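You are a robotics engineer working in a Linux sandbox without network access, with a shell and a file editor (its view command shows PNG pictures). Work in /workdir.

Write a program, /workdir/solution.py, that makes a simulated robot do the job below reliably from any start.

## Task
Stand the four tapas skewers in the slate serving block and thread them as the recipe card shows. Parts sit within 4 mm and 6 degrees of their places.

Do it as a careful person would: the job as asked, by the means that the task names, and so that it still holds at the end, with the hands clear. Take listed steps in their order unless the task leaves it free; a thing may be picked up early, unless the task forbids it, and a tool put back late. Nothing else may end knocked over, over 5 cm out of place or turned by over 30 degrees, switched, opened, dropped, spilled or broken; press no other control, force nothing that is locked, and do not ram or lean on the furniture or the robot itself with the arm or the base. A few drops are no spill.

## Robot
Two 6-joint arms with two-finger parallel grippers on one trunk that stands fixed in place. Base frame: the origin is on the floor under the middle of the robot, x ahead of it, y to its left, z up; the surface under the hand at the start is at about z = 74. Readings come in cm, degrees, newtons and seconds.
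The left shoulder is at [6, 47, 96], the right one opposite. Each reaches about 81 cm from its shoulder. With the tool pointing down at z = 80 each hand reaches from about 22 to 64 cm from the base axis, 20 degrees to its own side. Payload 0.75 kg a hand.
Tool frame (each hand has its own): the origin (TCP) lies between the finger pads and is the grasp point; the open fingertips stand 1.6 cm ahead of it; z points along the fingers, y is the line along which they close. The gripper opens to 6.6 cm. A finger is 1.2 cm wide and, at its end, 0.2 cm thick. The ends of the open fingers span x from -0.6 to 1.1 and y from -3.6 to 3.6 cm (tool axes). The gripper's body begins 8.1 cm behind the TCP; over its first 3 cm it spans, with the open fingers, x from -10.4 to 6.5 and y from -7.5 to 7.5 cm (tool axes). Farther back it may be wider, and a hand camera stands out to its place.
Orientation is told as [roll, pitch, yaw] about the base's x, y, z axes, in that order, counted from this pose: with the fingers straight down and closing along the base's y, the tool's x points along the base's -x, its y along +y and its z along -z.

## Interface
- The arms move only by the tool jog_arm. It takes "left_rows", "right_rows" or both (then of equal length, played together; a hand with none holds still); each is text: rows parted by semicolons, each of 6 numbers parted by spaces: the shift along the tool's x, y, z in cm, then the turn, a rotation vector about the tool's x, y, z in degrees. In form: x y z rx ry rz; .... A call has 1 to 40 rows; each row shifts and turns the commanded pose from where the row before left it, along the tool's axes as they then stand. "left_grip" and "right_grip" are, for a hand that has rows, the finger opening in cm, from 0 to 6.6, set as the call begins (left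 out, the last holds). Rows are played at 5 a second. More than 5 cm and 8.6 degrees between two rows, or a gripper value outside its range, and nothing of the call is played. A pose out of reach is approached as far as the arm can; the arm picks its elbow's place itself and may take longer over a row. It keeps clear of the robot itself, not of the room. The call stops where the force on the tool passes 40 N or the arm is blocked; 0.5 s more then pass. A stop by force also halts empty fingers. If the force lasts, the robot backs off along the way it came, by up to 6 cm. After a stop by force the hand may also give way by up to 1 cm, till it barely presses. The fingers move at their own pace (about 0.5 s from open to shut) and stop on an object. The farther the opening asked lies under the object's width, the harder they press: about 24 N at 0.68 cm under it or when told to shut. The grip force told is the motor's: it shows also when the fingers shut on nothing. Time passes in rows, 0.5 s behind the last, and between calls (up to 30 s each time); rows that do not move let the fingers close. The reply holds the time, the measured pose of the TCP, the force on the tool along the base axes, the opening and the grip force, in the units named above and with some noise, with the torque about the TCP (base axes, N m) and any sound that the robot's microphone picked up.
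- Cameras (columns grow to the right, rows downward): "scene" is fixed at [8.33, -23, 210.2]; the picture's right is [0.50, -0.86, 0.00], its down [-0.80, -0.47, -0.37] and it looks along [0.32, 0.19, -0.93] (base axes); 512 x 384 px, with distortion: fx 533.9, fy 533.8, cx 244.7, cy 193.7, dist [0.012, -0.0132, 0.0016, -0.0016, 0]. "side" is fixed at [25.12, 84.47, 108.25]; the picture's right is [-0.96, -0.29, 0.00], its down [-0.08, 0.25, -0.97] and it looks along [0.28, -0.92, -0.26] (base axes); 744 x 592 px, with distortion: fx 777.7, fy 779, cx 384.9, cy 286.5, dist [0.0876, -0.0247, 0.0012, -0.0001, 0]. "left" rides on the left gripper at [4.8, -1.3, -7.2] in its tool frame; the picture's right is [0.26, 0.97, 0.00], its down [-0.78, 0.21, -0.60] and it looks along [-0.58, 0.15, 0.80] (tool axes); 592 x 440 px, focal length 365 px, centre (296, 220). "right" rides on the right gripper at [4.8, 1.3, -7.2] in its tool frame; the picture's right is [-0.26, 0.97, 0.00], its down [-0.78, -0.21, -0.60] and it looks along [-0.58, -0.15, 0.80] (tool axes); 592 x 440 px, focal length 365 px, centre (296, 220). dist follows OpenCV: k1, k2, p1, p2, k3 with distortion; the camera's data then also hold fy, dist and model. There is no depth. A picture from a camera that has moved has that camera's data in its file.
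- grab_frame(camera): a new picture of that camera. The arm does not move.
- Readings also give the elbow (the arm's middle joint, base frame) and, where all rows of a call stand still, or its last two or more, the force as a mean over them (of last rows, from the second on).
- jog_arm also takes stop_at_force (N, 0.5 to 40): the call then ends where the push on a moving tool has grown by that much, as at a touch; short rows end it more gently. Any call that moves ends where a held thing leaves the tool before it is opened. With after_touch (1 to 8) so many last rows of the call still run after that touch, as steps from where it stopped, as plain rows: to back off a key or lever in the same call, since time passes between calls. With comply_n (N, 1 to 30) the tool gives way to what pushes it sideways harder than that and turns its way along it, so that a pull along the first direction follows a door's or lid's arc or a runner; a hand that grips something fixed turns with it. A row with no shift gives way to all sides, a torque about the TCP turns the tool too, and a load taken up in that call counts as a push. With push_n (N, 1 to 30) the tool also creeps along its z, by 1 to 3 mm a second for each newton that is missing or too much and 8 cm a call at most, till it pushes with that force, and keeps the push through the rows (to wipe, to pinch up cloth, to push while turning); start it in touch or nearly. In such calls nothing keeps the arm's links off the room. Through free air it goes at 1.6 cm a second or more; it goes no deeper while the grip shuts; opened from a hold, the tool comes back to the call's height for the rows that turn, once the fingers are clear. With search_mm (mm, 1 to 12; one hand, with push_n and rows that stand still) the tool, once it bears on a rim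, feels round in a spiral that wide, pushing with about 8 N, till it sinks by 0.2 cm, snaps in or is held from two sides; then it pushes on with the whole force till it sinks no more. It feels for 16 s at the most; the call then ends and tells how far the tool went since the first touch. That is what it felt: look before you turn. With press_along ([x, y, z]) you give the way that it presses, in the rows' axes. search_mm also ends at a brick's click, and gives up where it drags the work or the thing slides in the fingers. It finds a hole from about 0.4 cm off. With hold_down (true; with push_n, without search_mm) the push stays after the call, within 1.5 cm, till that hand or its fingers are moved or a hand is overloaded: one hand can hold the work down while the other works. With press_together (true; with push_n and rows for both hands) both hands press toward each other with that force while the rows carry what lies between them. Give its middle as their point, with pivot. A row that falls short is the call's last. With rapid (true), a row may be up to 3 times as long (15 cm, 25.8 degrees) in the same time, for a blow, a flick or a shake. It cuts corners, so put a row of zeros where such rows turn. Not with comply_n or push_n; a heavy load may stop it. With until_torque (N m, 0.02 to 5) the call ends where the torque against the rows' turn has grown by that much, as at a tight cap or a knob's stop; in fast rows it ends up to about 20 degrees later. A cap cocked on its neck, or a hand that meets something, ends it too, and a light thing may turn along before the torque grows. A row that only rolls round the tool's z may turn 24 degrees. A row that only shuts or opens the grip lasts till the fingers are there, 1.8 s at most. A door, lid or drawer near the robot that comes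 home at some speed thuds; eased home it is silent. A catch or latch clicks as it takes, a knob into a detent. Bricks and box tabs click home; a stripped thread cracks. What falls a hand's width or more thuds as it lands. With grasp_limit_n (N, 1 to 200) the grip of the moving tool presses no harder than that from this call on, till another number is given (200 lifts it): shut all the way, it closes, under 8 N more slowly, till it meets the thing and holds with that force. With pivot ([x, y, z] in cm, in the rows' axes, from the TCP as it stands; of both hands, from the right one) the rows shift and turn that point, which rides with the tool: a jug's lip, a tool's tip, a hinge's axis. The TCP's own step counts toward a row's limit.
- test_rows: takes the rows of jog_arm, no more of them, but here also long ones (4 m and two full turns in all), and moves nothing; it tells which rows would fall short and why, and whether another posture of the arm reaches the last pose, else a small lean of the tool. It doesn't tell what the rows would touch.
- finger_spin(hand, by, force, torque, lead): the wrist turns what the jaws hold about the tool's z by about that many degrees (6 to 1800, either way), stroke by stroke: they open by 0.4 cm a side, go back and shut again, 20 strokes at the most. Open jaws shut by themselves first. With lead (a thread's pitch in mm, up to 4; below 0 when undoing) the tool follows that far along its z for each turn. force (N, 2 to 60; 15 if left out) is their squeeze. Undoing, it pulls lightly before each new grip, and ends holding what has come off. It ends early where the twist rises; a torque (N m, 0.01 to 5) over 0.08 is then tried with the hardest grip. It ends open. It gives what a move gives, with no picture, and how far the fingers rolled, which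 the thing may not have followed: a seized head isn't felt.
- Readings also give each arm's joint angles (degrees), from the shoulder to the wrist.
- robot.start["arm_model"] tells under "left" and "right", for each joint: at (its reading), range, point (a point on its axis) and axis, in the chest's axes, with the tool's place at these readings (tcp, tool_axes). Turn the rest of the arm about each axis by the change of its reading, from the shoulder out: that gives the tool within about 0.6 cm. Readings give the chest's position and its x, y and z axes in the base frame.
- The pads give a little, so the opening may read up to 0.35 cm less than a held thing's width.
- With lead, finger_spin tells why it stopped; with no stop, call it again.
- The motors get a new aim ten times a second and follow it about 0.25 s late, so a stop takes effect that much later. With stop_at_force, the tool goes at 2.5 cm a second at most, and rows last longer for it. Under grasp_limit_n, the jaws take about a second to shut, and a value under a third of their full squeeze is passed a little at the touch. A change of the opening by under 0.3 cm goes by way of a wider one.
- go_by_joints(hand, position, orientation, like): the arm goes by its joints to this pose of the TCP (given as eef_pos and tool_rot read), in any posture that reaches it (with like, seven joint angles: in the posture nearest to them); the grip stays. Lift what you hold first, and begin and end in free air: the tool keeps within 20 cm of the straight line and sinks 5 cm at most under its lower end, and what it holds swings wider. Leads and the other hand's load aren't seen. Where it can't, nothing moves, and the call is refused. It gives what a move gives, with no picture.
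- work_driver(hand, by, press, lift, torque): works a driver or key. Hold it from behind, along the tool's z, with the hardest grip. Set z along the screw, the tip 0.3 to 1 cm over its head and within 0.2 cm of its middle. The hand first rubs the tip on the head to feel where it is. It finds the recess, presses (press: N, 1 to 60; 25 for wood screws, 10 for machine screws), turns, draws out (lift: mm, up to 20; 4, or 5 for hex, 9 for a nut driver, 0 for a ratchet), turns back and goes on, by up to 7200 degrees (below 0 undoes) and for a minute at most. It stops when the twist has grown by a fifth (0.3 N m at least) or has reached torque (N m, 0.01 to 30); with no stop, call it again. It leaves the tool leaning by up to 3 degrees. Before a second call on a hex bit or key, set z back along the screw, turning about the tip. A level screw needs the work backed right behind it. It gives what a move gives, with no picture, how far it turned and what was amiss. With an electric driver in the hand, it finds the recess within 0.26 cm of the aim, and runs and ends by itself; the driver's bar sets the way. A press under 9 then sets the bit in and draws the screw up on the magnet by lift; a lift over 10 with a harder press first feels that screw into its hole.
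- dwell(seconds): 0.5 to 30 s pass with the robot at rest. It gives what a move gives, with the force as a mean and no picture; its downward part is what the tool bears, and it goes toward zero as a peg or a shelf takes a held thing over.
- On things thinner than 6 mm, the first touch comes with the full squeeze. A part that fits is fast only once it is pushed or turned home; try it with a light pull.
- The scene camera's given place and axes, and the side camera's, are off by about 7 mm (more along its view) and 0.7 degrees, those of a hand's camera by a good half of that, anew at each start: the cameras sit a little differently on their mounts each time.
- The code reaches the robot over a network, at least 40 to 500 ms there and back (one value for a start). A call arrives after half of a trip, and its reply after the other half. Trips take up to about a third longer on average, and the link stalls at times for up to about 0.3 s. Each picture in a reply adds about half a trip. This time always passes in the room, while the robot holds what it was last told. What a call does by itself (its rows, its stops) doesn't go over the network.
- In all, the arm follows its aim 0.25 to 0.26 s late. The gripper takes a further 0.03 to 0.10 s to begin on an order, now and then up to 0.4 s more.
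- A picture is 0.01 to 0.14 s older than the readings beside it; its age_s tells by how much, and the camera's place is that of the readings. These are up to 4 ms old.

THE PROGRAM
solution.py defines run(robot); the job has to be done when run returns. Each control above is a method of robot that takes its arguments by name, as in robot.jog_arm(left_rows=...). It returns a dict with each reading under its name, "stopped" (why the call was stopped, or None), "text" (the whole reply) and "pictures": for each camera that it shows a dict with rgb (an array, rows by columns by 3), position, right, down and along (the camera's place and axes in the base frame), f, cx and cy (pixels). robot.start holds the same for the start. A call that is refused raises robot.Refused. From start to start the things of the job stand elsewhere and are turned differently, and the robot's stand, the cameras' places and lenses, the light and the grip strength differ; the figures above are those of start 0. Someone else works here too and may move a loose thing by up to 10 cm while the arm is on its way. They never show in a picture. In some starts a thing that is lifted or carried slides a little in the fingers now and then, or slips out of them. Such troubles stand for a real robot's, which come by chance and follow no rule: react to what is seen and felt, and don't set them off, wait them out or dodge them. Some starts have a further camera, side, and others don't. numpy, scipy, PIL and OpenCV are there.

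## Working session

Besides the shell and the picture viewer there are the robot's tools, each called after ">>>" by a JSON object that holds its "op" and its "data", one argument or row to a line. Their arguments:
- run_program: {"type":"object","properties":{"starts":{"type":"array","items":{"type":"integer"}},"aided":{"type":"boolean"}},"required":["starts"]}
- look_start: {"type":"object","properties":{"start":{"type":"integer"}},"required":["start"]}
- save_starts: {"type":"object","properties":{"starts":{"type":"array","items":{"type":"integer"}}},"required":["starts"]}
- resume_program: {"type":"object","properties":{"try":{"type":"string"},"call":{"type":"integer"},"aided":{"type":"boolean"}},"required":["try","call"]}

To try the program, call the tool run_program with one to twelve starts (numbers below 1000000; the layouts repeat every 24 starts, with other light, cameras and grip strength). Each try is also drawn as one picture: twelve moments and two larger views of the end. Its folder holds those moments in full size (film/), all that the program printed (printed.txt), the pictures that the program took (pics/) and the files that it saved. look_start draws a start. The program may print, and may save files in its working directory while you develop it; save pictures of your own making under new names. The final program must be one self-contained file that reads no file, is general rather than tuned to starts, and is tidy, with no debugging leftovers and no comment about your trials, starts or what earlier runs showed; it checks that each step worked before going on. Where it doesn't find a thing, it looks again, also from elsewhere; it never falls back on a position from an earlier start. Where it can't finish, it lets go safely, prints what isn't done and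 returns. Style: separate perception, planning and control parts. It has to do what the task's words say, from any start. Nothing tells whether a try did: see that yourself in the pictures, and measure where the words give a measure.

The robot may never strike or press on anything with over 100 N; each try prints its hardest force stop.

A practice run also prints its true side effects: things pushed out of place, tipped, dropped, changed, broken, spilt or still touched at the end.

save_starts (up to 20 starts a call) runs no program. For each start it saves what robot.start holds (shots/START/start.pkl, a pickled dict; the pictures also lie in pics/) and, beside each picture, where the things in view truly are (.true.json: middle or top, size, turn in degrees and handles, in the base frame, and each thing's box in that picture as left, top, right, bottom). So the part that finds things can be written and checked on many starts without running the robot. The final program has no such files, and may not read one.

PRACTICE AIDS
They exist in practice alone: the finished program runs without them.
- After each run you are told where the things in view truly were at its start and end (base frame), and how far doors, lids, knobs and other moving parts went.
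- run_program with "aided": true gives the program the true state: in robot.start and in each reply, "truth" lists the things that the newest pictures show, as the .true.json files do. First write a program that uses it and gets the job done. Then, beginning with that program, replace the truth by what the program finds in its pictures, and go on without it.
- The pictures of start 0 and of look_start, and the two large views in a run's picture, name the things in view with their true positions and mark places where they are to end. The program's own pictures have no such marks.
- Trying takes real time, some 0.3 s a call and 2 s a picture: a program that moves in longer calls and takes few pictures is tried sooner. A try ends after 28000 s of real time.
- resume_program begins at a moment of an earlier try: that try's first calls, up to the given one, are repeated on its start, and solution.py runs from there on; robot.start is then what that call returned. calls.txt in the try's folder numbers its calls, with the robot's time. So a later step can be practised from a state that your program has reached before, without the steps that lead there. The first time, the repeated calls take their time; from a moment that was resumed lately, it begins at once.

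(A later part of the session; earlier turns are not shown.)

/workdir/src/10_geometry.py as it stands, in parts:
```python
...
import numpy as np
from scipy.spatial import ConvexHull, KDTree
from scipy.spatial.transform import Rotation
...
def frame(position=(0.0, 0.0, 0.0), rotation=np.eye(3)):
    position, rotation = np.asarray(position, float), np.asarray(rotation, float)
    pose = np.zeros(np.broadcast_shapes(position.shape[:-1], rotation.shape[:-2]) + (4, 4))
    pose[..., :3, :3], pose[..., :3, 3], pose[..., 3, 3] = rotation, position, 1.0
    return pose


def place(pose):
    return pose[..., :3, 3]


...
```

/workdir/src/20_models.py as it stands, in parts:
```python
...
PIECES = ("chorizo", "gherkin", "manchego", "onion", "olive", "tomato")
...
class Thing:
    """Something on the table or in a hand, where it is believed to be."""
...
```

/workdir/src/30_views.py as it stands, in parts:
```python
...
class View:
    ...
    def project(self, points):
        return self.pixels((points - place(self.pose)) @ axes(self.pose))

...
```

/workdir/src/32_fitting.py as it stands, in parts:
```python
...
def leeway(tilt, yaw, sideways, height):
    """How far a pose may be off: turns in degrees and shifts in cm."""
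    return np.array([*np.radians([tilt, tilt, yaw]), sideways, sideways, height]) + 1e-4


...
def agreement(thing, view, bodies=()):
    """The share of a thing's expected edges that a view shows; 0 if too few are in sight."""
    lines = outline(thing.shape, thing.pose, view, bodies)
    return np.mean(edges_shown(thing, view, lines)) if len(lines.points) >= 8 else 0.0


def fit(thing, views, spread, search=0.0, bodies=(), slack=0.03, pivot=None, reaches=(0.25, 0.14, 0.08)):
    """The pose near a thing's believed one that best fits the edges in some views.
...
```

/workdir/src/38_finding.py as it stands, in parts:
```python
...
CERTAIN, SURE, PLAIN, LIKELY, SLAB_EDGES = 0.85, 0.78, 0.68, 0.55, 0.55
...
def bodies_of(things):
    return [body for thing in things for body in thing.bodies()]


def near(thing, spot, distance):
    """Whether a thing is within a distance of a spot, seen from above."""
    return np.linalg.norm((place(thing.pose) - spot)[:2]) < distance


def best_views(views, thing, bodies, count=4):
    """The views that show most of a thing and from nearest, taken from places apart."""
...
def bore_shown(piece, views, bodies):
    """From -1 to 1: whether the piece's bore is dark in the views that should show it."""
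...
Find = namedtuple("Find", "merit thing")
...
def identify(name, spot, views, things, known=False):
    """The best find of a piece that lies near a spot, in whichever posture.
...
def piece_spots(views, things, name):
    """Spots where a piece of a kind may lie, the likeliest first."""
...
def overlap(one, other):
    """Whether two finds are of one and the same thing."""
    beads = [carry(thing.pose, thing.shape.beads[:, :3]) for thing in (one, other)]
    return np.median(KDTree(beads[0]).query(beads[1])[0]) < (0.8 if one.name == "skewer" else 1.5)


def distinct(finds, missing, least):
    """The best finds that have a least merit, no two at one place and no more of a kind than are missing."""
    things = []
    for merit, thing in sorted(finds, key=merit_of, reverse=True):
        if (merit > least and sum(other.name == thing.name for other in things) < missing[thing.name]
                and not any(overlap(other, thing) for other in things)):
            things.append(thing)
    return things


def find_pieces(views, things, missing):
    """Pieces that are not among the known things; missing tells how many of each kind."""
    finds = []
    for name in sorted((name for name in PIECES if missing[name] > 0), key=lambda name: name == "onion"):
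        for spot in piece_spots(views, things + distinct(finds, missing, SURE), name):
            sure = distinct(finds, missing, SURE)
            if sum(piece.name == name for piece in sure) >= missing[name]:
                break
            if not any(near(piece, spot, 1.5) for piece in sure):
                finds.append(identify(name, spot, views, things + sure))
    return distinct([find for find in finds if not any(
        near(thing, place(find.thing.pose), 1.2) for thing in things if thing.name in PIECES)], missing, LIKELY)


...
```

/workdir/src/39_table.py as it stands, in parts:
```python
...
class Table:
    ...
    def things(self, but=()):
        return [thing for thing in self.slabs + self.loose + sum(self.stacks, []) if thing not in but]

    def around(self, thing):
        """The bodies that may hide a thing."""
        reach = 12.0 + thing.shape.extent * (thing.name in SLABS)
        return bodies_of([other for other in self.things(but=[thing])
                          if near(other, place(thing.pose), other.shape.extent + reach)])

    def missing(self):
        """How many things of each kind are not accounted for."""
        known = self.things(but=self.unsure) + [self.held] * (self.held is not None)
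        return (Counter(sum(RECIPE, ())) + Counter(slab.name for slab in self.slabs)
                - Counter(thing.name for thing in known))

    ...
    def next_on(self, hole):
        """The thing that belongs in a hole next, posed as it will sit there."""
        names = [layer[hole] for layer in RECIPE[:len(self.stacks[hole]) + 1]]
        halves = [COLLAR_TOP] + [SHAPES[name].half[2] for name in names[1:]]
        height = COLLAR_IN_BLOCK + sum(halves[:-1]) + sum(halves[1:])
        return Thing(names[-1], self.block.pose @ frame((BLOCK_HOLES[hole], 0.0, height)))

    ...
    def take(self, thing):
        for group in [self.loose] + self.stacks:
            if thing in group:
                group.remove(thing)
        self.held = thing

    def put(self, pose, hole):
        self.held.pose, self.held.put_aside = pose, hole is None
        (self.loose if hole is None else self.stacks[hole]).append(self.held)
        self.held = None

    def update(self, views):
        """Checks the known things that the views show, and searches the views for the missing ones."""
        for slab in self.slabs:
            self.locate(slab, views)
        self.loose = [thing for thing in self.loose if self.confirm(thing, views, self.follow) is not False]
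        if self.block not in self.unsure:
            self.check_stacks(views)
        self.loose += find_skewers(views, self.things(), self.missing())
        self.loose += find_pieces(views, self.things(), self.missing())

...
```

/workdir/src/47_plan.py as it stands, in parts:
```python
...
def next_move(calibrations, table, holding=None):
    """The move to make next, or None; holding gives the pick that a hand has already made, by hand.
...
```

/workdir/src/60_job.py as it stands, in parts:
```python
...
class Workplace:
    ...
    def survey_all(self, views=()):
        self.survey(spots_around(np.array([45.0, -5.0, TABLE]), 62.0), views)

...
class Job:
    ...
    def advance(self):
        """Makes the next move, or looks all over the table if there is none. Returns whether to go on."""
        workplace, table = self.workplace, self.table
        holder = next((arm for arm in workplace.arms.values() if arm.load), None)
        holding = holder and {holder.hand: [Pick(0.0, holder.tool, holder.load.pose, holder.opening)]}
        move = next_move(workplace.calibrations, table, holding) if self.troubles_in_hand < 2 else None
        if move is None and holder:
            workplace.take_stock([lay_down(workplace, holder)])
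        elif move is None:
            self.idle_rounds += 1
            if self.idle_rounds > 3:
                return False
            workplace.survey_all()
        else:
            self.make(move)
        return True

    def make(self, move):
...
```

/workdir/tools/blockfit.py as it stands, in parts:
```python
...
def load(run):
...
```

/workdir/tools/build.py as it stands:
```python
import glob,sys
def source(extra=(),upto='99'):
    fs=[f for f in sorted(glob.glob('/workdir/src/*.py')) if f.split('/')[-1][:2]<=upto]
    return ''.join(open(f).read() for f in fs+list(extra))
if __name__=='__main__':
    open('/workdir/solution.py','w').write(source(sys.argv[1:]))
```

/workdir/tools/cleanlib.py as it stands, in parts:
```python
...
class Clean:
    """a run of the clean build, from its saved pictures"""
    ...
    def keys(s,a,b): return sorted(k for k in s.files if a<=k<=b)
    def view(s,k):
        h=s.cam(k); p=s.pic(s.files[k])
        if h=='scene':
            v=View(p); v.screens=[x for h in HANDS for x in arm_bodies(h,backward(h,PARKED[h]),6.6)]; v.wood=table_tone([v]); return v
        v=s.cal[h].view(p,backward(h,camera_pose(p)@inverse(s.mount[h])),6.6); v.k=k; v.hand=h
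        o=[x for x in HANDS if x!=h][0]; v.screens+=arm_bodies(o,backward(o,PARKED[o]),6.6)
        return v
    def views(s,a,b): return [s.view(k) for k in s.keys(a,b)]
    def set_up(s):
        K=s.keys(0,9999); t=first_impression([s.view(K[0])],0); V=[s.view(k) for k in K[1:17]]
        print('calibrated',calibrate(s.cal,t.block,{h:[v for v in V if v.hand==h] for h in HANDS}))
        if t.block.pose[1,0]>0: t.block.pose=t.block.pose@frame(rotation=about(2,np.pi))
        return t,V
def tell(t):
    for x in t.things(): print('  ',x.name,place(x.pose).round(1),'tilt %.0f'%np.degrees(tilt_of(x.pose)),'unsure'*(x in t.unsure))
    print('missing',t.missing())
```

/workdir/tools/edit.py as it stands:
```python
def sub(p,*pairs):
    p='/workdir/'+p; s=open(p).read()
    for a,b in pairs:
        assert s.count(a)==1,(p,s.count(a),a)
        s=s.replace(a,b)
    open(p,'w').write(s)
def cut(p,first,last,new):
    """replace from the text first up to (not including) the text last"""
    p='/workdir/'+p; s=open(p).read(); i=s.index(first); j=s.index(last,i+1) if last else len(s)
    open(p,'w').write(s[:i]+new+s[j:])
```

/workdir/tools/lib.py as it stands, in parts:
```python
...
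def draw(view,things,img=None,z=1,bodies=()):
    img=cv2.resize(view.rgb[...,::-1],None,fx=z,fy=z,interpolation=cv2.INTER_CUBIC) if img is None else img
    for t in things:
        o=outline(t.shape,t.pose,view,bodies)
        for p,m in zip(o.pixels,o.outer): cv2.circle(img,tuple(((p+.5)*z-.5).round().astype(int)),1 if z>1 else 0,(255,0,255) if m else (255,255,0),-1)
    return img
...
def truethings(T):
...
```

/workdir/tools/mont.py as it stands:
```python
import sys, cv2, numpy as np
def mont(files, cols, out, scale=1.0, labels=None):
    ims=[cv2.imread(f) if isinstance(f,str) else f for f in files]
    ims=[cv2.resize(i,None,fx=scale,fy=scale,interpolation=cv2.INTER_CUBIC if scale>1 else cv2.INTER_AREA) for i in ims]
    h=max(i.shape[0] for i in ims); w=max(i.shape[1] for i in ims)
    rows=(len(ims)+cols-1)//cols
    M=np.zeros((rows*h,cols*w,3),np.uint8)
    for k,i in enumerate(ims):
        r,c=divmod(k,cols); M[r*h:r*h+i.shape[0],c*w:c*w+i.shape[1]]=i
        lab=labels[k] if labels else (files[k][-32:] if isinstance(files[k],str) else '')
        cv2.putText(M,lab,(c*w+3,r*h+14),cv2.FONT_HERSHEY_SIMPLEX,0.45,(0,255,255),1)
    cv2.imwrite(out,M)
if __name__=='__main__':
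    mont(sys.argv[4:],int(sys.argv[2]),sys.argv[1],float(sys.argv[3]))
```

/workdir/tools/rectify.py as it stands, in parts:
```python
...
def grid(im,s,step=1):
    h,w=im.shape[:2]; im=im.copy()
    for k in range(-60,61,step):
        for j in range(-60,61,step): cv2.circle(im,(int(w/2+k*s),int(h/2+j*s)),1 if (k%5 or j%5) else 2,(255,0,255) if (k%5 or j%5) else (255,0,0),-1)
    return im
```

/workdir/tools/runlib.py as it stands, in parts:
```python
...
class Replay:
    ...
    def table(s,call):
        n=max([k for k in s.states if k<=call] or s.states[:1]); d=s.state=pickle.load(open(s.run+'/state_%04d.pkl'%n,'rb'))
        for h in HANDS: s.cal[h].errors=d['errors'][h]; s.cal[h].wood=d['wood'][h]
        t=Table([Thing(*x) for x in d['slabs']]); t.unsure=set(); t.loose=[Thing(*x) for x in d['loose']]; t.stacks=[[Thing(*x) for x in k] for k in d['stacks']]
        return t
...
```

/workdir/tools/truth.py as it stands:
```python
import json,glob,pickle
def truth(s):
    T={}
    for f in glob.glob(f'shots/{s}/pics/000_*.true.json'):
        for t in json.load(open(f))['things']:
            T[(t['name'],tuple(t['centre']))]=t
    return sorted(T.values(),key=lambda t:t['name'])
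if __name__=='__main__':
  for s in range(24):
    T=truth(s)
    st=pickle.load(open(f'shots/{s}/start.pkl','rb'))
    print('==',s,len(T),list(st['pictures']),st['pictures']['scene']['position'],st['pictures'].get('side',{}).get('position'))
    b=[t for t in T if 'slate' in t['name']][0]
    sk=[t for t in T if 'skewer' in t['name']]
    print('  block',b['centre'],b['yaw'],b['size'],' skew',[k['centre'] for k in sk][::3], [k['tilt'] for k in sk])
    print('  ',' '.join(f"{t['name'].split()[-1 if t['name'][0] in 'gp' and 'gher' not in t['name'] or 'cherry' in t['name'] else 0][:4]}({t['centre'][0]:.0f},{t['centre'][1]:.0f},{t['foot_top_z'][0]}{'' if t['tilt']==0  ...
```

```bash
cd /workdir; cat src/32_fitting.py; sed -n 90,201p src/30_views.py; cat > tools/_b.py <<'E'
from cleanlib import *
import lib
R=Clean('036_start132005',132005)
t,R.cal=pickle.load(open('/tmp/t132005.pkl','rb'))
g=t.loose[-1]; ims=[]
for a,b in ((9,99),(397,452),(453,502),(503,555)):
    V=R.views(a,b); things=t.things(but=[g])
    f=identify('gherkin',place(g.pose),V,things)
    B=best_views(V,g,bodies_of(things),5)
    fd=fit(g,B,leeway(2,10,.5,.5),0.0,t.around(g),reaches=(0.4, 0.25, 0.14, 0.08))
    print(a,b,'merit %.2f'%f.merit,place(f.thing.pose),'edges %.2f colour %.2f bore %.2f'%(fd.edges,fd.colour,bore_shown(Thing('gherkin',fd.pose),B,t.around(g))),[v.k for v in B],[round(agreement(Thing('gherkin',fd.pose),v,t.around(g)),2) for v in B])
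    print('   spots',[s[:2] for s in piece_spots(V,things,'gherkin')][:4])
    for v in B:
        c=v.project(place(g.pose)[None])[0]; z=5
        im=draw(v,[Thing('gherkin',fd.pose)],z=z); im=cv2.copyMakeBorder(im,125,125,125,125,0); x,y=(c*z).astype(int); ims.append(im[y:y+250,x:x+250])
grid(ims,'gh',5)
E
time ./py tools/_b.py
```

```text
# =============================================================================
# Perception: fitting a thing's pose to pictures
# =============================================================================

Fit = namedtuple("Fit", "pose edges colour")


def leeway(tilt, yaw, sideways, height):
    """How far a pose may be off: turns in degrees and shifts in cm."""
    return np.array([*np.radians([tilt, tilt, yaw]), sideways, sideways, height]) + 1e-4


def best_shift(view, thing, lines, reach):
    """The shift in the picture, up to a reach in pixels, at which an outline fits best."""
    some = slice(None, None, max(1, len(lines.pixels) // 60))
    pixels, normals, outer = lines.pixels[some], lines.normals[some], lines.outer[some]
    depth = np.clip(0.25 * view.scale(place(thing.pose)), 2.0, 5.0) * normals[outer]
    shift, step = np.zeros(2), max(1.0, reach / 10)
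    while step >= 0.7:
        steps = np.arange(-(reach // step), reach // step + 1) * step
        shifts = shift + np.stack(np.meshgrid(steps, steps), -1).reshape(-1, 2)
        at = pixels + shifts[:, None]
        seen = view.within(at)
        contrast = view.contrast(at, normals * max(1.0, step / 2.5))
        merit = np.mean(contrast / (contrast + 2 * FAINTEST_EDGE) * seen, 1)
        if outer.any() and thing.name != "skewer":
            wide = depth * max(1.0, step / 3)
            inside, outside = (likeness(view.tone(at[:, outer] + side * wide), thing.name) for side in (-1, 1))
            merit += 0.6 * np.mean((inside - outside) * seen[:, outer], 1)
        shift, reach, step = shifts[merit.argmax()], step, step / 2
    return shift


def edges_shown(thing, view, lines, shift=(0.0, 0.0)):
    """From 0 to 1 for each point of an outline: whether the picture has an edge there."""
    offsets, strength = view.find_edges(lines.pixels + shift, lines.normals * lines.zooms, 3)
    tolerance = max(1.0, 0.05 * view.scale(place(thing.pose)))
    return np.clip(strength / FAINTEST_EDGE - 1.0, 0.0, 1.0) * np.exp(-0.5 * (offsets / tolerance) ** 2)


def colour_shown(thing, view, lines, shift):
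    """From 0 to 1 for each point of an outline: whether the thing's colour lies inside it."""
    depth = np.clip(0.3 * view.scale(place(thing.pose)), 2.0, 8.0)
    return likeness(view.tone((lines.pixels + shift - depth * lines.normals)[lines.outer]), thing.name)


def agreement(thing, view, bodies=()):
    """The share of a thing's expected edges that a view shows; 0 if too few are in sight."""
    lines = outline(thing.shape, thing.pose, view, bodies)
    return np.mean(edges_shown(thing, view, lines)) if len(lines.points) >= 8 else 0.0


def fit(thing, views, spread, search=0.0, bodies=(), slack=0.03, pivot=None, reaches=(0.25, 0.14, 0.08)):
    """The pose near a thing's believed one that best fits the edges in some views.

    The spread tells how far the belief may be off in the pivot's frame, the search how far to look
    for the thing in each picture and the slack how far each camera may be off, both in cm.
    """
    pivot = frame(place(thing.pose)) if pivot is None else pivot
    relative = inverse(pivot) @ thing.pose
    trial, shifts = Thing(thing.name, thing.pose), {}
    for view in views:
        lines = outline(thing.shape, thing.pose, view, bodies)
        if len(lines.points) >= 10:
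            reach = search * view.scale(place(thing.pose))
            shifts[view] = best_shift(view, thing, lines, reach) if search else np.zeros(2)
    slack = np.broadcast_to(slack, len(views))[[view in shifts for view in views]]
    views = list(shifts)
    if not views:
        return Fit(thing.pose, 0.0, 0.0)
    scales = np.array([view.scale(place(thing.pose)) for view in views])
    spread = np.concatenate([spread, np.repeat(0.4 + slack * scales, 2)])
    values = np.zeros(len(spread))
    for reach in reaches:
        sightings = [sight_edges(view, outline(thing.shape, trial.pose, view, bodies), max(2.0, reach * scale),
                                 shifts[view]) for view, scale in zip(views, scales)]
        if not values.any():
            values[6:] = np.concatenate(list(shifts.values()))

        def residuals(probe):
            pose = pivot @ nudge(probe[:, :6]) @ relative
            return np.concatenate([misses(view, inverse(view.pose) @ pose, sighting)
                                   + probe[:, 6 + 2 * k:8 + 2 * k] @ sighting.normals.T
                                   for k, (view, sighting) in enumerate(zip(views, sightings))], -1)

        weights = np.concatenate([0.3 * sighting.weights for sighting in sightings])
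        values = settle(residuals, values, spread, weights, max(0.6, 0.3 * reach * scales.mean()))
        trial.pose = pivot @ nudge(values[:6]) @ relative
        shifts = dict(zip(views, values[6:].reshape(-1, 2)))
    shown = [(view, outline(thing.shape, trial.pose, view, bodies)) for view in views]
    edges = np.concatenate([edges_shown(trial, view, lines, shifts[view]) for view, lines in shown])
    colour = np.concatenate([colour_shown(trial, view, lines, shifts[view]) for view, lines in shown])
    return Fit(trial.pose, edges.sum() / (len(edges) + 3), colour.sum() / (len(colour) + 1))
                if seen.any():
                    local = (np.vstack([place(self.pose), points[seen]]) - place(pose)) @ axes(pose)
                    seen[seen] = ~body.cuts(local[0], local[1:], beyond)
        return seen

    def sample(self, pixels, image=None):
        """The colours (or another image's values) at any array of pixels."""
        image = self.rgb if image is None else image
        count = pixels[..., 0].size
        grid = np.zeros((count // 1024 + 1, 1024, 2), np.float32)
        grid.reshape(-1, 2)[:count] = pixels.reshape(-1, 2)
        values = cv2.remap(image, grid, None, cv2.INTER_LINEAR, borderMode=cv2.BORDER_REPLICATE)
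        values = values.reshape((-1,) + image.shape[2:])[:count]
        return values.reshape(pixels.shape[:-1] + image.shape[2:]).astype(np.float32)

    def tone(self, pixels):
        return tones(self.sample(pixels)) - self.wood

    def contrast(self, pixels, normals):
        """The strength of an edge at each pixel, across the given normals."""
        ahead, behind = self.sample(pixels + 1.2 * normals), self.sample(pixels - 1.2 * normals)
        return np.linalg.norm((ahead - behind) @ OPPONENTS, axis=-1) / (0.25 * (ahead + behind).max(-1) + 15.0)

    def thin_line(self, pixels):
        """From 0 to 1 for rows of pixels: whether a line a few pixels wide runs along the row by each."""
        along = unit(pixels[..., -1:, :] - pixels[..., :1, :])[..., None, :]
        across = pixels[..., None, :] + np.arange(-6.0, 6.1)[:, None] * along[..., ::-1] * [1.0, -1.0]
        profile = sum(self.sample(across + step * along) for step in (-1.5, 0.0, 1.5)) / 3.0
        left, middle, right = profile[..., :-8, :], profile[..., 4:-4, :], profile[..., 8:, :]
        ridge, slope = (np.linalg.norm(change @ OPPONENTS, axis=-1) for change in (middle - (left + right) / 2, left - right))
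        strength = (ridge - slope) / (0.25 * (left + right).max(-1) + 15.0)
        return np.clip(strength.max(-1) / 0.25 - 0.3, 0.0, 1.0)

    def find_edges(self, pixels, normals, reach):
        """The offset of the clearest edge near each pixel along its normal, and that edge's strength."""
        step = 0.5 if reach <= 6 else 1.0
        offsets = np.arange(-reach - 3 * step, reach + 3.1 * step, step)
        across = pixels[:, None] + offsets[:, None] * normals[:, None]
        along = (normals[:, ::-1] * [1.0, -1.0])[:, None]
        profile = sum(self.sample(across + side * along) for side in (-1.5, 0.0, 1.5)) / 3.0
        change = (profile[:, 4:] + profile[:, 3:-1] - profile[:, 1:-3] - profile[:, :-4]) @ OPPONENTS
        slope = np.linalg.norm(change, axis=-1) * 0.4 / step
        strength = slope / (0.5 * profile[:, 2:-2].max(-1) + 15.0)
        offsets = offsets[3:-3]
        peaks = (slope[:, 1:-1] >= slope[:, :-2]) & (slope[:, 1:-1] > slope[:, 2:])
        merit = peaks * np.sqrt(strength[:, 1:-1]) * np.exp(-0.7 * (offsets / reach) ** 2)
        rows, best = np.arange(len(pixels)), merit.argmax(1)
        before, top, after = (slope[rows, best + k] for k in range(3))
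        fraction = np.clip(0.5 * (before - after) / np.minimum(before - 2 * top + after, -1e-6), -0.5, 0.5)
        return offsets[best] + step * fraction, strength[rows, best + 1] * peaks[rows, best]


Outline = namedtuple("Outline", "points pixels normals zooms outer marked")
Sighting = namedtuple("Sighting", "points pixels normals weights")
FAINTEST_EDGE = 0.06


def outline(shape, pose, view, bodies=()):
    """Points of a thing (in its own frame) that should show as edges, with their pixels and normals.

    The zoom of a point tells how much nearer to the camera it is than the thing's origin.
    """
    seen_from = inverse(view.pose) @ pose
    eye = place(inverse(seen_from))
    sight = unit(eye - shape.points)
    first, second = np.sum(shape.first * sight, 1), np.sum(shape.second * sight, 1)
    outer = (first > 0) != (second > 0)
    index = np.flatnonzero(outer | (shape.sharp & (np.minimum(first, second) > 0.17)))
    pixels = view.pixels(carry(seen_from, shape.points[index]))
    inside = view.within(pixels)
    index, pixels = index[inside], pixels[inside]
    if len(index):
        cells = np.floor(pixels / max(2.0, shape.spacing * view.scale(place(pose))))
        index = index[np.unique(cells @ [1.0, 1000.0], return_index=True)[1]]
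        index = index[view.shows(carry(pose, shape.points[index]), bodies, 0.07)]
    for number, part in enumerate(shape.parts if len(shape.parts) > 1 else ()):
        index = index[(shape.part[index] == number) | ~part.cuts(eye, shape.points[index], 0.04)]
    across = np.cross(shape.tangents[index], sight[index])
    outward = shape.first[index] * np.abs(second[index, None]) + shape.second[index] * np.abs(first[index, None])
    across = np.where(outer[index, None], outward, across)
    local = carry(seen_from, shape.points[index])
    return Outline(shape.points[index], view.pixels(local), unit(across @ axes(seen_from)[:2].T),
                   np.clip(seen_from[2, 3] / local[:, 2:], 1.0, 4.0), outer[index], shape.marked[index])


def sight_edges(view, lines, reach, shift=(0.0, 0.0)):
    """Where the edges of an outline are found in the picture."""
    pixels = lines.pixels + shift
    offsets, strength = view.find_edges(pixels, lines.normals * lines.zooms, reach)
    weights = np.clip((strength - FAINTEST_EDGE) / (2 * FAINTEST_EDGE), 0.0, 1.0)
    return Sighting(lines.points, pixels + offsets[:, None] * lines.normals * lines.zooms,
                    lines.normals / lines.zooms, weights)


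def misses(view, seen_from, sighting):
    """Pixels by which a thing, posed so in the camera's frame, misses its sighted edges."""
    return np.sum((view.pixels(carry(seen_from, sighting.points)) - sighting.pixels) * sighting.normals, -1)


def settle(residuals, start, spread, weights, softness, rounds=3):
    """Robust least squares about a start that is known to within the given spreads.

    The function for the residuals takes a stack of parameter vectors.
    """
    values, steps = np.array(start, float), 1e-4 * np.eye(len(start))
    for _ in range(rounds):
        probes = residuals(np.vstack([values, values + steps]))
        slopes = (probes[1:] - probes[0]) / 1e-4
        trust = weights / (1.0 + (probes[0] / softness) ** 2) / softness**2
        normal = (slopes * trust) @ slopes.T + np.diag(1.0 / spread**2)
        values -= np.linalg.solve(normal, slopes @ (trust * probes[0]) + values / spread**2)
    return values
9 99 merit 0.63 [ 46.06 -40.37  74.9 ] edges 0.66 colour 0.22 bore 0.71 [63, 76, 70, 61, 22] [np.float64(0.61), np.float64(0.66), np.float64(0.7), np.float64(0.6), np.float64(0.77)]
   spots [array([ 46., -40.])]
397 452 merit 0.74 [ 46.   -40.33  74.92] edges 0.66 colour 0.28 bore 1.00 [434, 424, 452, 448, 446] [np.float64(0.62), np.float64(0.64), np.float64(0.56), np.float64(0.8), np.float64(0.69)]
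   spots [array([52. ,  5.5]), array([ 46., -40.]), array([50.5,  4. ])]
453 502 merit 0.88 [ 46.03 -40.45  74.92] edges 0.74 colour 0.31 bore 0.97 [467, 465, 473, 471, 488] [np.float64(0.71), np.float64(0.67), np.float64(0.57), np.float64(0.69), np.float64(0.78)]
   spots [array([52.5,  5.5]), array([ 46., -40.])]
503 555 merit 0.77 [ 46.06 -40.31  74.92] edges 0.66 colour 0.37 bore 1.00 [537, 527, 529, 542, 540] [np.float64(0.61), np.float64(0.64), np.float64(0.69), np.float64(0.7), np.float64(0.56)]
   spots [array([ 46., -40.]), array([52. ,  5.5])]
real	0m20.727s
user	0m19.836s
sys	0m0.835s
```

```bash
cd /workdir; cat > tools/_b.py <<'E'
from cleanlib import *
import lib
R=Clean('036_start132005',132005)
t,R.cal=pickle.load(open('/tmp/t132005.pkl','rb'))
for k in range(8):
    m=next_move(R.cal,t); print(m.thing.name,place(m.thing.pose),m.hand,m.berth.hole,place(m.berth.pose),m.cost)
    t.take(m.thing); t.put(m.way.pose,m.berth.hole)
tell(t)
E
time ./py tools/_b.py; cut -c1-100 runs/036_start132005/calls.txt | awk '{if ($2-p>7) print $0, $2-p; p=$2}'
```

```text
manchego [61.8  -2.68 75.02] right None [32.  0. 75.] 20.389963323937536
skewer [ 58.09 -14.49  77.88] right 0 [51.77 11.67 78.4 ] 9.654266016314134
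skewer [ 49.8  -15.76  77.91] right 1 [52.11  5.68 78.4 ] 5.275574536067497
skewer [ 45.65 -16.4   77.88] right 2 [52.46 -0.31 78.4 ] 3.2868130107544453
skewer [ 53.96 -15.13  77.88] right 3 [52.8 -6.3 78.4] 2.5774633091764585
gherkin [ 46.07 -40.38  74.92] right 1 [52.11  5.68 80.3 ] 5.1071675096658025
chorizo [42.97  0.08 74.66] right 2 [52.46 -0.31 80.05] 2.9886336200055195
gherkin [ 62.02 -40.96  74.9 ] right 3 [52.8 -6.3 80.3] 2.235705431227262
   block [52.3  2.7 74. ] tilt 0 
   card [73.6  1.3 74. ] tilt 0 
   rack [ 51.8 -15.4  74. ] tilt 0 
   board [52.1 28.8 74. ] tilt 0 
   board [ 50.7 -28.4  74. ] tilt 0 
   manchego [38.6  9.2 75. ] tilt 1 
   chorizo [36.1 34.8 74.7] tilt 1 
   olive [53.2 41.8 75.2] tilt 0 
   olive [36.9 21.1 75.2] tilt 0 
   onion [ 59.1 -25.7  76.2] tilt 1 
   tomato [ 36.4 -22.3  75.2] tilt 1 
   onion [ 40.2 -12.3  75. ] tilt 3 
   tomato [ 65.9 -11.9  75.2] tilt 1 
   manchego [32.  0. 75.] tilt 0 
   skewer [51.8 11.7 78.4] tilt 0 
   skewer [52.1  5.7 78.4] tilt 0 
   gherkin [52.1  5.7 80.3] tilt 0 
   skewer [52.5 -0.3 78.4] tilt 0 
   chorizo [52.5 -0.3 80.1] tilt 0 
   skewer [52.8 -6.3 78.4] tilt 0 
   gherkin [52.8 -6.3 80.3] tilt 0 
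missing Counter()
12 28.9 s jog_arm 7.5
16 40.8 s jog_arm 7.3
18 50.2 s jog_arm 9.1
23 65.7 s jog_arm 8.3
34 98.7 s jog_arm 9
41 117.3 s jog_arm 7.3
59 162.3 s jog_arm 9
69 194.4 s jog_arm 9
77 244.3 s jog_arm 35.9
90 275.7 s jog_arm 8.5
98 299.5 s jog_arm 12.6
144 393.9 s jog_arm 12.8
173 455.0 s jog_arm 8
389 889.4 s jog_arm 7.5
395 908.8 s jog_arm 9
402 930.5 s jog_arm 11.8
428 997.5 s jog_arm 9.1
431 1010.2 s jog_arm 7.3
454 1074.3 s jog_arm 12.8
493 1176.1 s jog_arm 9
504 1208.2 s jog_arm 9.6
real	0m24.046s
user	0m23.037s
sys	0m0.862s
```

View /workdir/view/gh.png

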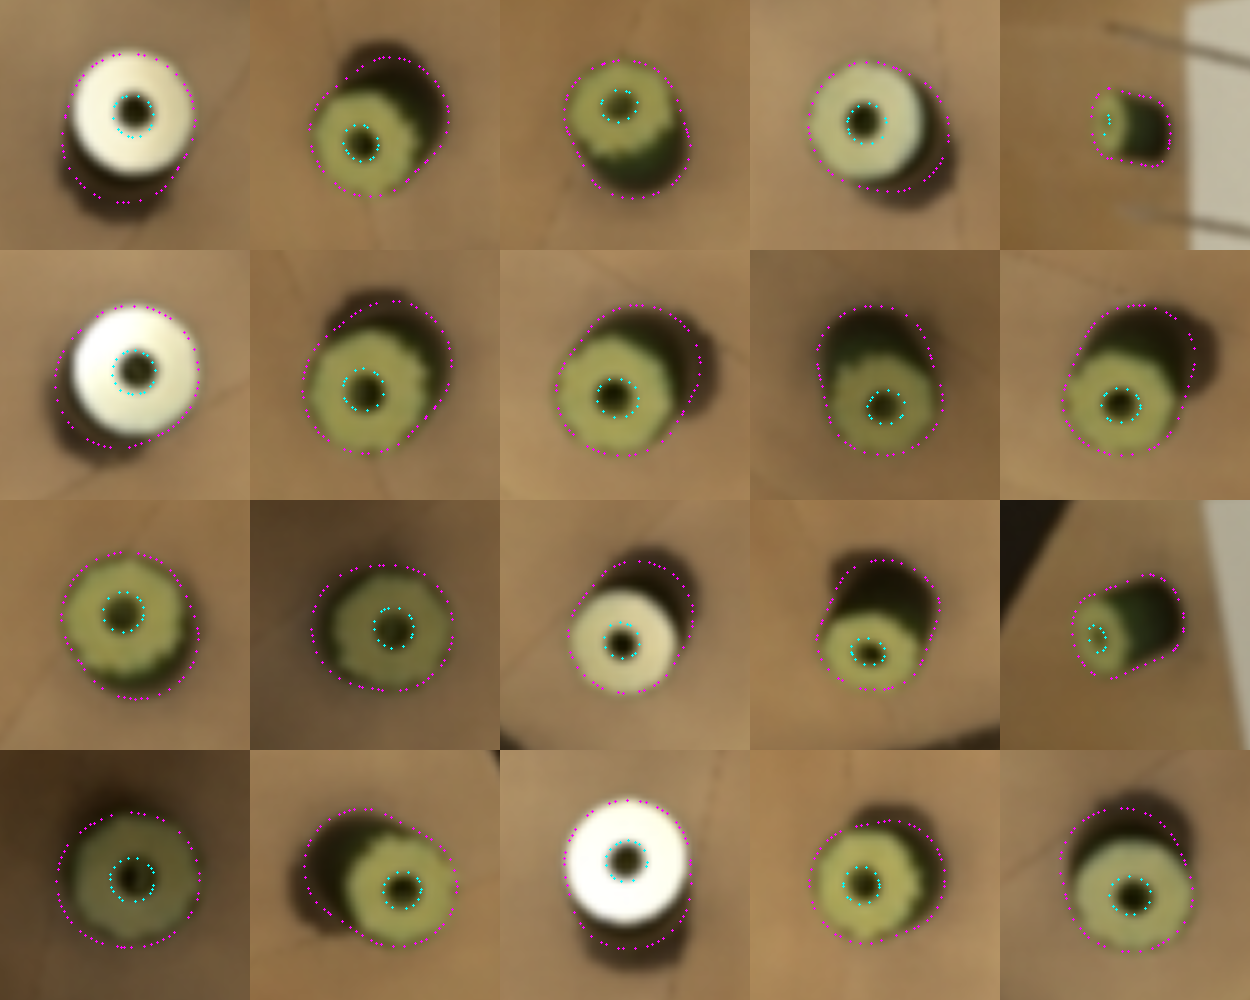

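```bash
cd /workdir; head -77 runs/036_start132005/calls.txt | grep -c grab; ls runs/036_start132005/pics | grep png | sed -n '5,40p' | tr '\n' ' '; sed -n 85,116p src/20_models.py; cat > tools/_b.py <<'E'
from cleanlib import *
import lib
R=Clean('036_start132005',132005)
t,R.cal=pickle.load(open('/tmp/t132005.pkl','rb'))
g=t.loose[-1]; ims=[]
for a,b in ((9,99),(397,452),(453,502),(503,555)):
    V=R.views(a,b); things=t.things(but=[g])
    print(a,b,[(n,kn,round(identify(n,place(g.pose),V,things,kn).merit,2)) for n in ('gherkin','onion','olive') for kn in (False,True)])
V=R.views(9,99)
print([s[:2] for s in piece_spots(V,[x for x in t.things() if x.name!='onion' and x is not g],'onion')])
E
time ./py tools/_b.py
```

```text
34
006_scene.png 009_left.png 011_left.png 014_left.png 017_left.png 019_left.png 022_left.png 026_left.png 029_left.png 034_right.png 036_right.png 039_right.png 041_right.png 044_right.png 048_right.png 051_right.png 053_right.png 056_right.png 058_right.png 061_right.png 063_right.png 066_right.png 068_right.png 070_right.png 073_right.png 076_right.png 080_right.png 084_left.png 086_left.png 089_left.png 091_left.png 094_left.png 096_left.png 099_left.png 103_right.png 105_right.png     return Shape(name, [corners], [(rim + top * UP, UP), (rim[::-1] - top * UP, -UP)])


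def barrel(name, *profile):
    """A round piece, given by radii and heights from its middle to either end."""
    return bored(name, turned(sorted({(radius, side * height) for radius, height in profile for side in (-1, 1)})), ring(BORE))


def slab(name, length, width, height, marks=()):
    corners = box_corners((-length / 2, length / 2), (-width / 2, width / 2), (0.0, height))
    return Shape(name, [corners], marks, spacing=0.4, creased=True)


COLLAR = turned([(0.64, -0.96), (0.69, -0.91), (0.69, 0.91), (0.64, 0.96)])
PEG = turned([(0.31, PEG_END), (0.405, PEG_END + 0.15), (0.405, -0.96)], 16)
SHAPES = {shape.name: shape for shape in (
    barrel("chorizo", (1.5, 0.53), (1.42, 0.65)),
    barrel("gherkin", (1.2, 0.78), (1.11, 0.9)),
    barrel("onion", (1.1, 0.0), (1.075, 0.33), (1.005, 0.62), (0.895, 0.83), (0.715, 0.95)),
    barrel("tomato", (1.4, 0.0), (1.35, 0.42), (1.25, 0.78), (1.1, 1.04), (0.89, 1.2)),
    barrel("olive", (1.0, 0.0), (0.985, 0.42), (0.925, 0.78), (0.845, 1.04), (0.67, 1.2)),
    bored("manchego", np.concatenate([square(half, side * height, half - 0.735) for side in (-1, 1)
                                      for half, height in ((1.035, 0.89), (0.945, 1.0))]), square(BORE, 0.0, 0.08)),
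    Shape("skewer", [COLLAR, PEG, turned([(0.15, COLLAR_TOP), (0.15, SKEWER_TIP - 0.7), (0.02, SKEWER_TIP)], 16)]),
    Shape("handle", [COLLAR, PEG]),
    slab("block", 26.0, 8.0, 3.4, [(ring(0.77, 3.4) + [along, 0.0, 0.0], UP) for along in BLOCK_HOLES]),
    slab("rack", 16.8, 4.0, 2.3),
    slab("board", 19.0, 14.0, 1.2),
    Shape("card", [box_corners((0.0, 0.3), (-21.0, 21.0), (0.0, 29.7)) @ about(1, np.radians(30)).T],
          spacing=0.7, creased=True))}


9 99 [('gherkin', False, np.float64(0.63)), ('gherkin', True, np.float64(0.74)), ('onion', False, np.float64(0.75)), ('onion', True, np.float64(0.81)), ('olive', False, np.float64(0.78)), ('olive', True, np.float64(0.78))]
397 452 [('gherkin', False, np.float64(0.74)), ('gherkin', True, np.float64(0.74)), ('onion', False, np.float64(0.4)), ('onion', True, np.float64(0.8)), ('olive', False, np.float64(0.72)), ('olive', True, np.float64(0.72))]
453 502 [('gherkin', False, np.float64(0.88)), ('gherkin', True, np.float64(0.88)), ('onion', False, np.float64(0.28)), ('onion', True, np.float64(0.76)), ('olive', False, np.float64(0.74)), ('olive', True, np.float64(0.74))]
503 555 [('gherkin', False, np.float64(0.77)), ('gherkin', True, np.float64(0.77)), ('onion', False, np.float64(0.32)), ('onion', True, np.float64(0.82)), ('olive', False, np.float64(0.66)), ('olive', True, np.float64(0.77))]
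[array([ 40. , -12.5]), array([ 59.5, -25.5]), array([ 40.5, -12.5]), array([55. , -8.5]), array([20.5, 59.5]), array([50. , -8.5]), array([25. , 59.5]), array([55. , -6.5]), array([ 59.5, -27.5]), array([ 19.5, -18. ]), array([ 63.5, -16.5]), array([50. , -6.5]), array([52., -9.]), array([30., 59.]), array([49.,  9.]), array([51.5, 13.5]), array([55. , -4.5]), array([49., 11.]), array([ 63.5, -10. ]), array([ 78.5, -20. ]), array([52., -6.]), array([51. , 11.5]), array([ 46.5, -40. ]), array([51.5,  5.5]), array([ 57. , -25.5]), array([52. , -0.5]), array([ 56., -10.]), array([71., 23.]), array([ 66.5, -14. ]), array([73., 23.]), array([48.5, -9.5]), array([ 62.5, -43. ])]
real	0m29.773s
user	0m29.140s
sys	0m0.517s
```

```bash
cd /workdir; cat > tools/_e.py <<'E'
from edit import *
sub('src/10_geometry.py',("from scipy.spatial import ConvexHull","from scipy.optimize import linear_sum_assignment\nfrom scipy.spatial import ConvexHull"))
cut('src/38_finding.py','def distinct(','def find_pieces(','''def distinct(finds, missing, least):
    """The finds that together have most merit beyond a least: one to a place, and no more of a kind than are missing."""
    finds = sorted((find for find in finds if find.merit > least), key=merit_of, reverse=True)
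    places, wanted = {}, list(missing.elements())
    for find in finds:
        first = next((thing for thing in places if overlap(thing, find.thing)), find.thing)
        places.setdefault(first, {}).setdefault(find.thing.name, find)
    offers = [[rivals.get(name, Find(least, None)) for name in wanted] for rivals in places.values()]
    merits = np.reshape([[find.merit for find in row] for row in offers], (len(offers), len(wanted)))
    chosen = [offers[row][column].thing for row, column in zip(*linear_sum_assignment(merits, maximize=True))]
    return [thing for thing in chosen if thing]


''')
sub('src/39_table.py',('''    def update(self, views):
''','''    def forget_pieces(self):
        """Has the loose pieces sought afresh, since one may have been taken for another kind."""
        self.loose = [thing for thing in self.loose if thing.name not in PIECES]

    def update(self, views):
'''))
sub('src/60_job.py',('''            if self.idle_rounds > 3:
                return False
            workplace.survey_all()
        else:
            self.make(move)
''','''            if self.idle_rounds > 4:
                return False
            if self.idle_rounds > 1:
                table.forget_pieces()
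            workplace.survey_all()
        else:
            self.make(move)
            self.idle_rounds = 0
'''))
E
cd tools && python3 _e.py && cd .. && cat > tools/_b.py <<'E'
from cleanlib import *
import lib
A,B,C=[frame((x,0,75)) for x in (40,50,60)]
F=[Find(.61,Thing('gherkin',A)),Find(.75,Thing('onion',A)),Find(.74,Thing('onion',B)),Find(.9,Thing('onion',C)),Find(0.0,None)]
print([(x.name,place(x.pose)) for x in distinct(F,Counter(gherkin=1,onion=2),LIKELY)],distinct([],Counter(onion=1),.5),distinct(F,Counter(),.5),distinct([],Counter(),.5))
R=Clean('036_start132005',132005)
for a,b in ((397,452),(453,502),(503,555)):
    t,R.cal=pickle.load(open('/tmp/t132005.pkl','rb'))
    t.loose=[x for x in t.loose if x.name!='skewer']
    for h in range(4):
        for k in range(2-(h==3)): t.stacks[h].append(t.next_on(h))
    t.forget_pieces(); t.update(R.views(a,b))
    print(a,b,[len(s) for s in t.stacks],[(x.name,tuple(place(x.pose)[:2].round().tolist())) for x in t.loose],t.missing())
    m=next_move(R.cal,t); print(m and (m.thing.name,m.berth.hole,m.cost))
E
cat > tools/_c.py <<'E'
from cleanlib import *
import lib
for s in [132000,132001,132002,132003,132004,132006,132007,132008,132009,132010,132015]:
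    R=Clean(f'036_start{s}',132005); t,V=R.set_up()
    L=[l.split() for l in open(R.run+'/calls.txt')]; n=0
    for a,b in zip(L,L[1:]):
        n+=a[3]=='grab_frame'
        if n>17 and float(b[1])-float(a[1])>15: break
    K=R.keys(0,9999); V+=[R.view(k) for k in K[17:n]]
    t.update(V); T=[x for x in truethings(truth(s%24)) if x.name in PIECES+('skewer',)]
    bad=[(x.name,place(x.pose)) for x in T if not any(y.name==x.name and near(y,place(x.pose),1.2) for y in t.loose)]
    print(s,n,'missing',dict(t.missing()),'bad',bad,flush=True)
E
(./py tools/_c.py > /tmp/c.txt 2>&1 &) ; time ./py tools/_b.py; sleep 150; cat /tmp/c.txt
```

```text
[('onion', array([60.,  0., 75.])), ('gherkin', array([40.,  0., 75.])), ('onion', array([50.,  0., 75.]))] [] [] []
397 452 [2, 2, 2, 1] [('manchego', (32.0, -0.0)), ('manchego', (39.0, 9.0)), ('onion', (59.0, -26.0)), ('olive', (37.0, 21.0)), ('olive', (53.0, 42.0)), ('onion', (40.0, -12.0)), ('tomato', (36.0, -22.0)), ('gherkin', (46.0, -40.0)), ('tomato', (66.0, -12.0))] Counter()
('gherkin', 3, np.float64(3.0221213273827683))
453 502 [2, 2, 2, 1] [('onion', (59.0, -26.0)), ('manchego', (39.0, 9.0)), ('manchego', (32.0, -0.0)), ('olive', (37.0, 21.0)), ('gherkin', (46.0, -40.0)), ('olive', (53.0, 42.0)), ('tomato', (36.0, -22.0)), ('onion', (40.0, -12.0))] Counter({'tomato': 1})
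('gherkin', 3, np.float64(2.9127802340681765))
503 555 [2, 2, 2, 1] [('manchego', (39.0, 9.0)), ('olive', (53.0, 42.0)), ('manchego', (32.0, -0.0)), ('olive', (37.0, 21.0)), ('onion', (59.0, -26.0)), ('gherkin', (46.0, -40.0)), ('tomato', (66.0, -12.0)), ('onion', (40.0, -12.0)), ('tomato', (36.0, -22.0))] Counter()
('gherkin', 3, np.float64(3.002647102046487))
calibrated True
132000 34 missing {} bad []
calibrated True
132001 35 missing {} bad []
calibrated True
132002 36 missing {} bad []
calibrated True
132003 34 missing {} bad []
calibrated True
132004 33 missing {} bad []
calibrated True
132006 35 missing {} bad [('manchego', array([65.4, 43.8, 75. ]))]
real	1m37.189s
user	1m35.085s
sys	0m0.927s
```

```bash
cd /workdir; sed -e 's/^for s in .*/for s in [132006]:/' -e '$a\    tell(t)' tools/_c.py > tools/_d.py; ./py tools/_d.py | grep -i "manch\|block\|olive"; cat /tmp/c.txt | grep -v calib; python3 tools/build.py; python3 tools/lint.py; cat tools/measure.py; head -c 600 tools/end034.txt
```

```text
132006 35 missing {} bad [('manchego', array([65.4, 43.8, 75. ]))]
   block [40.  -2.5 74. ] tilt 0 
   manchego [63.8 18.7 75. ] tilt 1 
   olive [50.   5.5 75.2] tilt 0 
   olive [45.2 38.  75.2] tilt 0 
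   manchego [66.4 43.1 75.1] tilt 85 
132000 34 missing {} bad []
132001 35 missing {} bad []
132002 36 missing {} bad []
132003 34 missing {} bad []
132004 33 missing {} bad []
132006 35 missing {} bad [('manchego', array([65.4, 43.8, 75. ]))]
132007 35 missing {} bad []
132008 35 missing {} bad []
undefined []
2734 lines, longest 129 over 125: 5
import sys, numpy as np
# start: block x y yaw ; then kind x y z [yaw for cubes]
H = dict(s=81.5, c=80.0, m=81.7, v=83.9, g=80.3, o=82.1, t=84.3)
for line in open(sys.argv[1]):
    head, *parts = line.strip().split(';')
    st, bx, by, yaw = head.split(); u = np.array([np.cos(np.radians(float(yaw))), np.sin(np.radians(float(yaw)))])
    if u[1] > 0: u = -u
    holes = np.array([float(bx), float(by)]) + np.outer([-9, -3, 3, 9], u)
    worst = wy = 0; stacks = [[] for _ in range(4)]
    for p in parts:
        k, *v = p.split(); v = list(map(float, v)); d = np.linalg.norm(holes - v[:2], axis=1); h = d.argmin()
        worst = max(worst, np.hypot(d[h], v[2] - H[k])); stacks[h].append((v[2] if k != 's' else 0, k))
        if k == 'm': wy = max(wy, abs((v[3] - float(yaw) + 45) % 90 - 45))
    print(st, 'worst %.1f mm, cube %.0f deg' % (worst * 10, wy), [''.join(k for _, k in sorted(s)) for s in stacks])
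96005 52.3 2.8 93;s 52.9 -6.2 81.5;c 51.7 11.8 80;m 51.8 11.9 81.7 3;v 51.8 11.9 83.9;s 52.1 5.8 81.5;g 52.1 5.7 80.3;o 52.1 5.7 82.1;t 52.8 -6.2 84.3;s 52.5 -0.2 81.5;c 52.5 -0.2 80;m 52.4 -0.1 81.7 5;v 52.4 -0.2 83.9;s 51.8 11.8 81.5;g 52.9 -6.2 80.3;o 52.9 -6.1 82.1
96010 43.0 -1.4 -143;s 45.4 0.4 81.5;c 50.1 3.9 80;m 50.2 4.0 81.7 -54;v 40.6 -3.1 83.9;s 35.8 -6.9 81.5;g 45.4 0.4 80.3;o 45.3 0.3 82.1;t 45.5 0.5 84.3;s 50.2 4.0 81.5;c 40.6 -3.1 80;m 40.6 -3.3 81.7 127;v 50.3 4.0 83.9;s 40.7 -3.2 81.5;g 35.7 -6.9 80.3;o 35.7 -6.9 82.1
96000 59.1 4.5 114;s 55.4 12.8 81.5;c 60.3 1.9 80;m 60.5 1
```

```bash
cd /workdir; sleep 20; grep -v calib /tmp/c.txt | tail -3; pkill -f tools/_c.py; rm -rf keep/src_037; cp -r src keep/src_037; cp solution.py keep/solution_037.py; ./py -c "import solution; print('ok')"; md5sum solution.py
```

```text
132009 34 missing {} bad []
132010 35 missing {} bad []
132015 34 missing {} bad []
ok
88cb4ae1b22e9a2f70ab7a83e9f9c26f  solution.py
```

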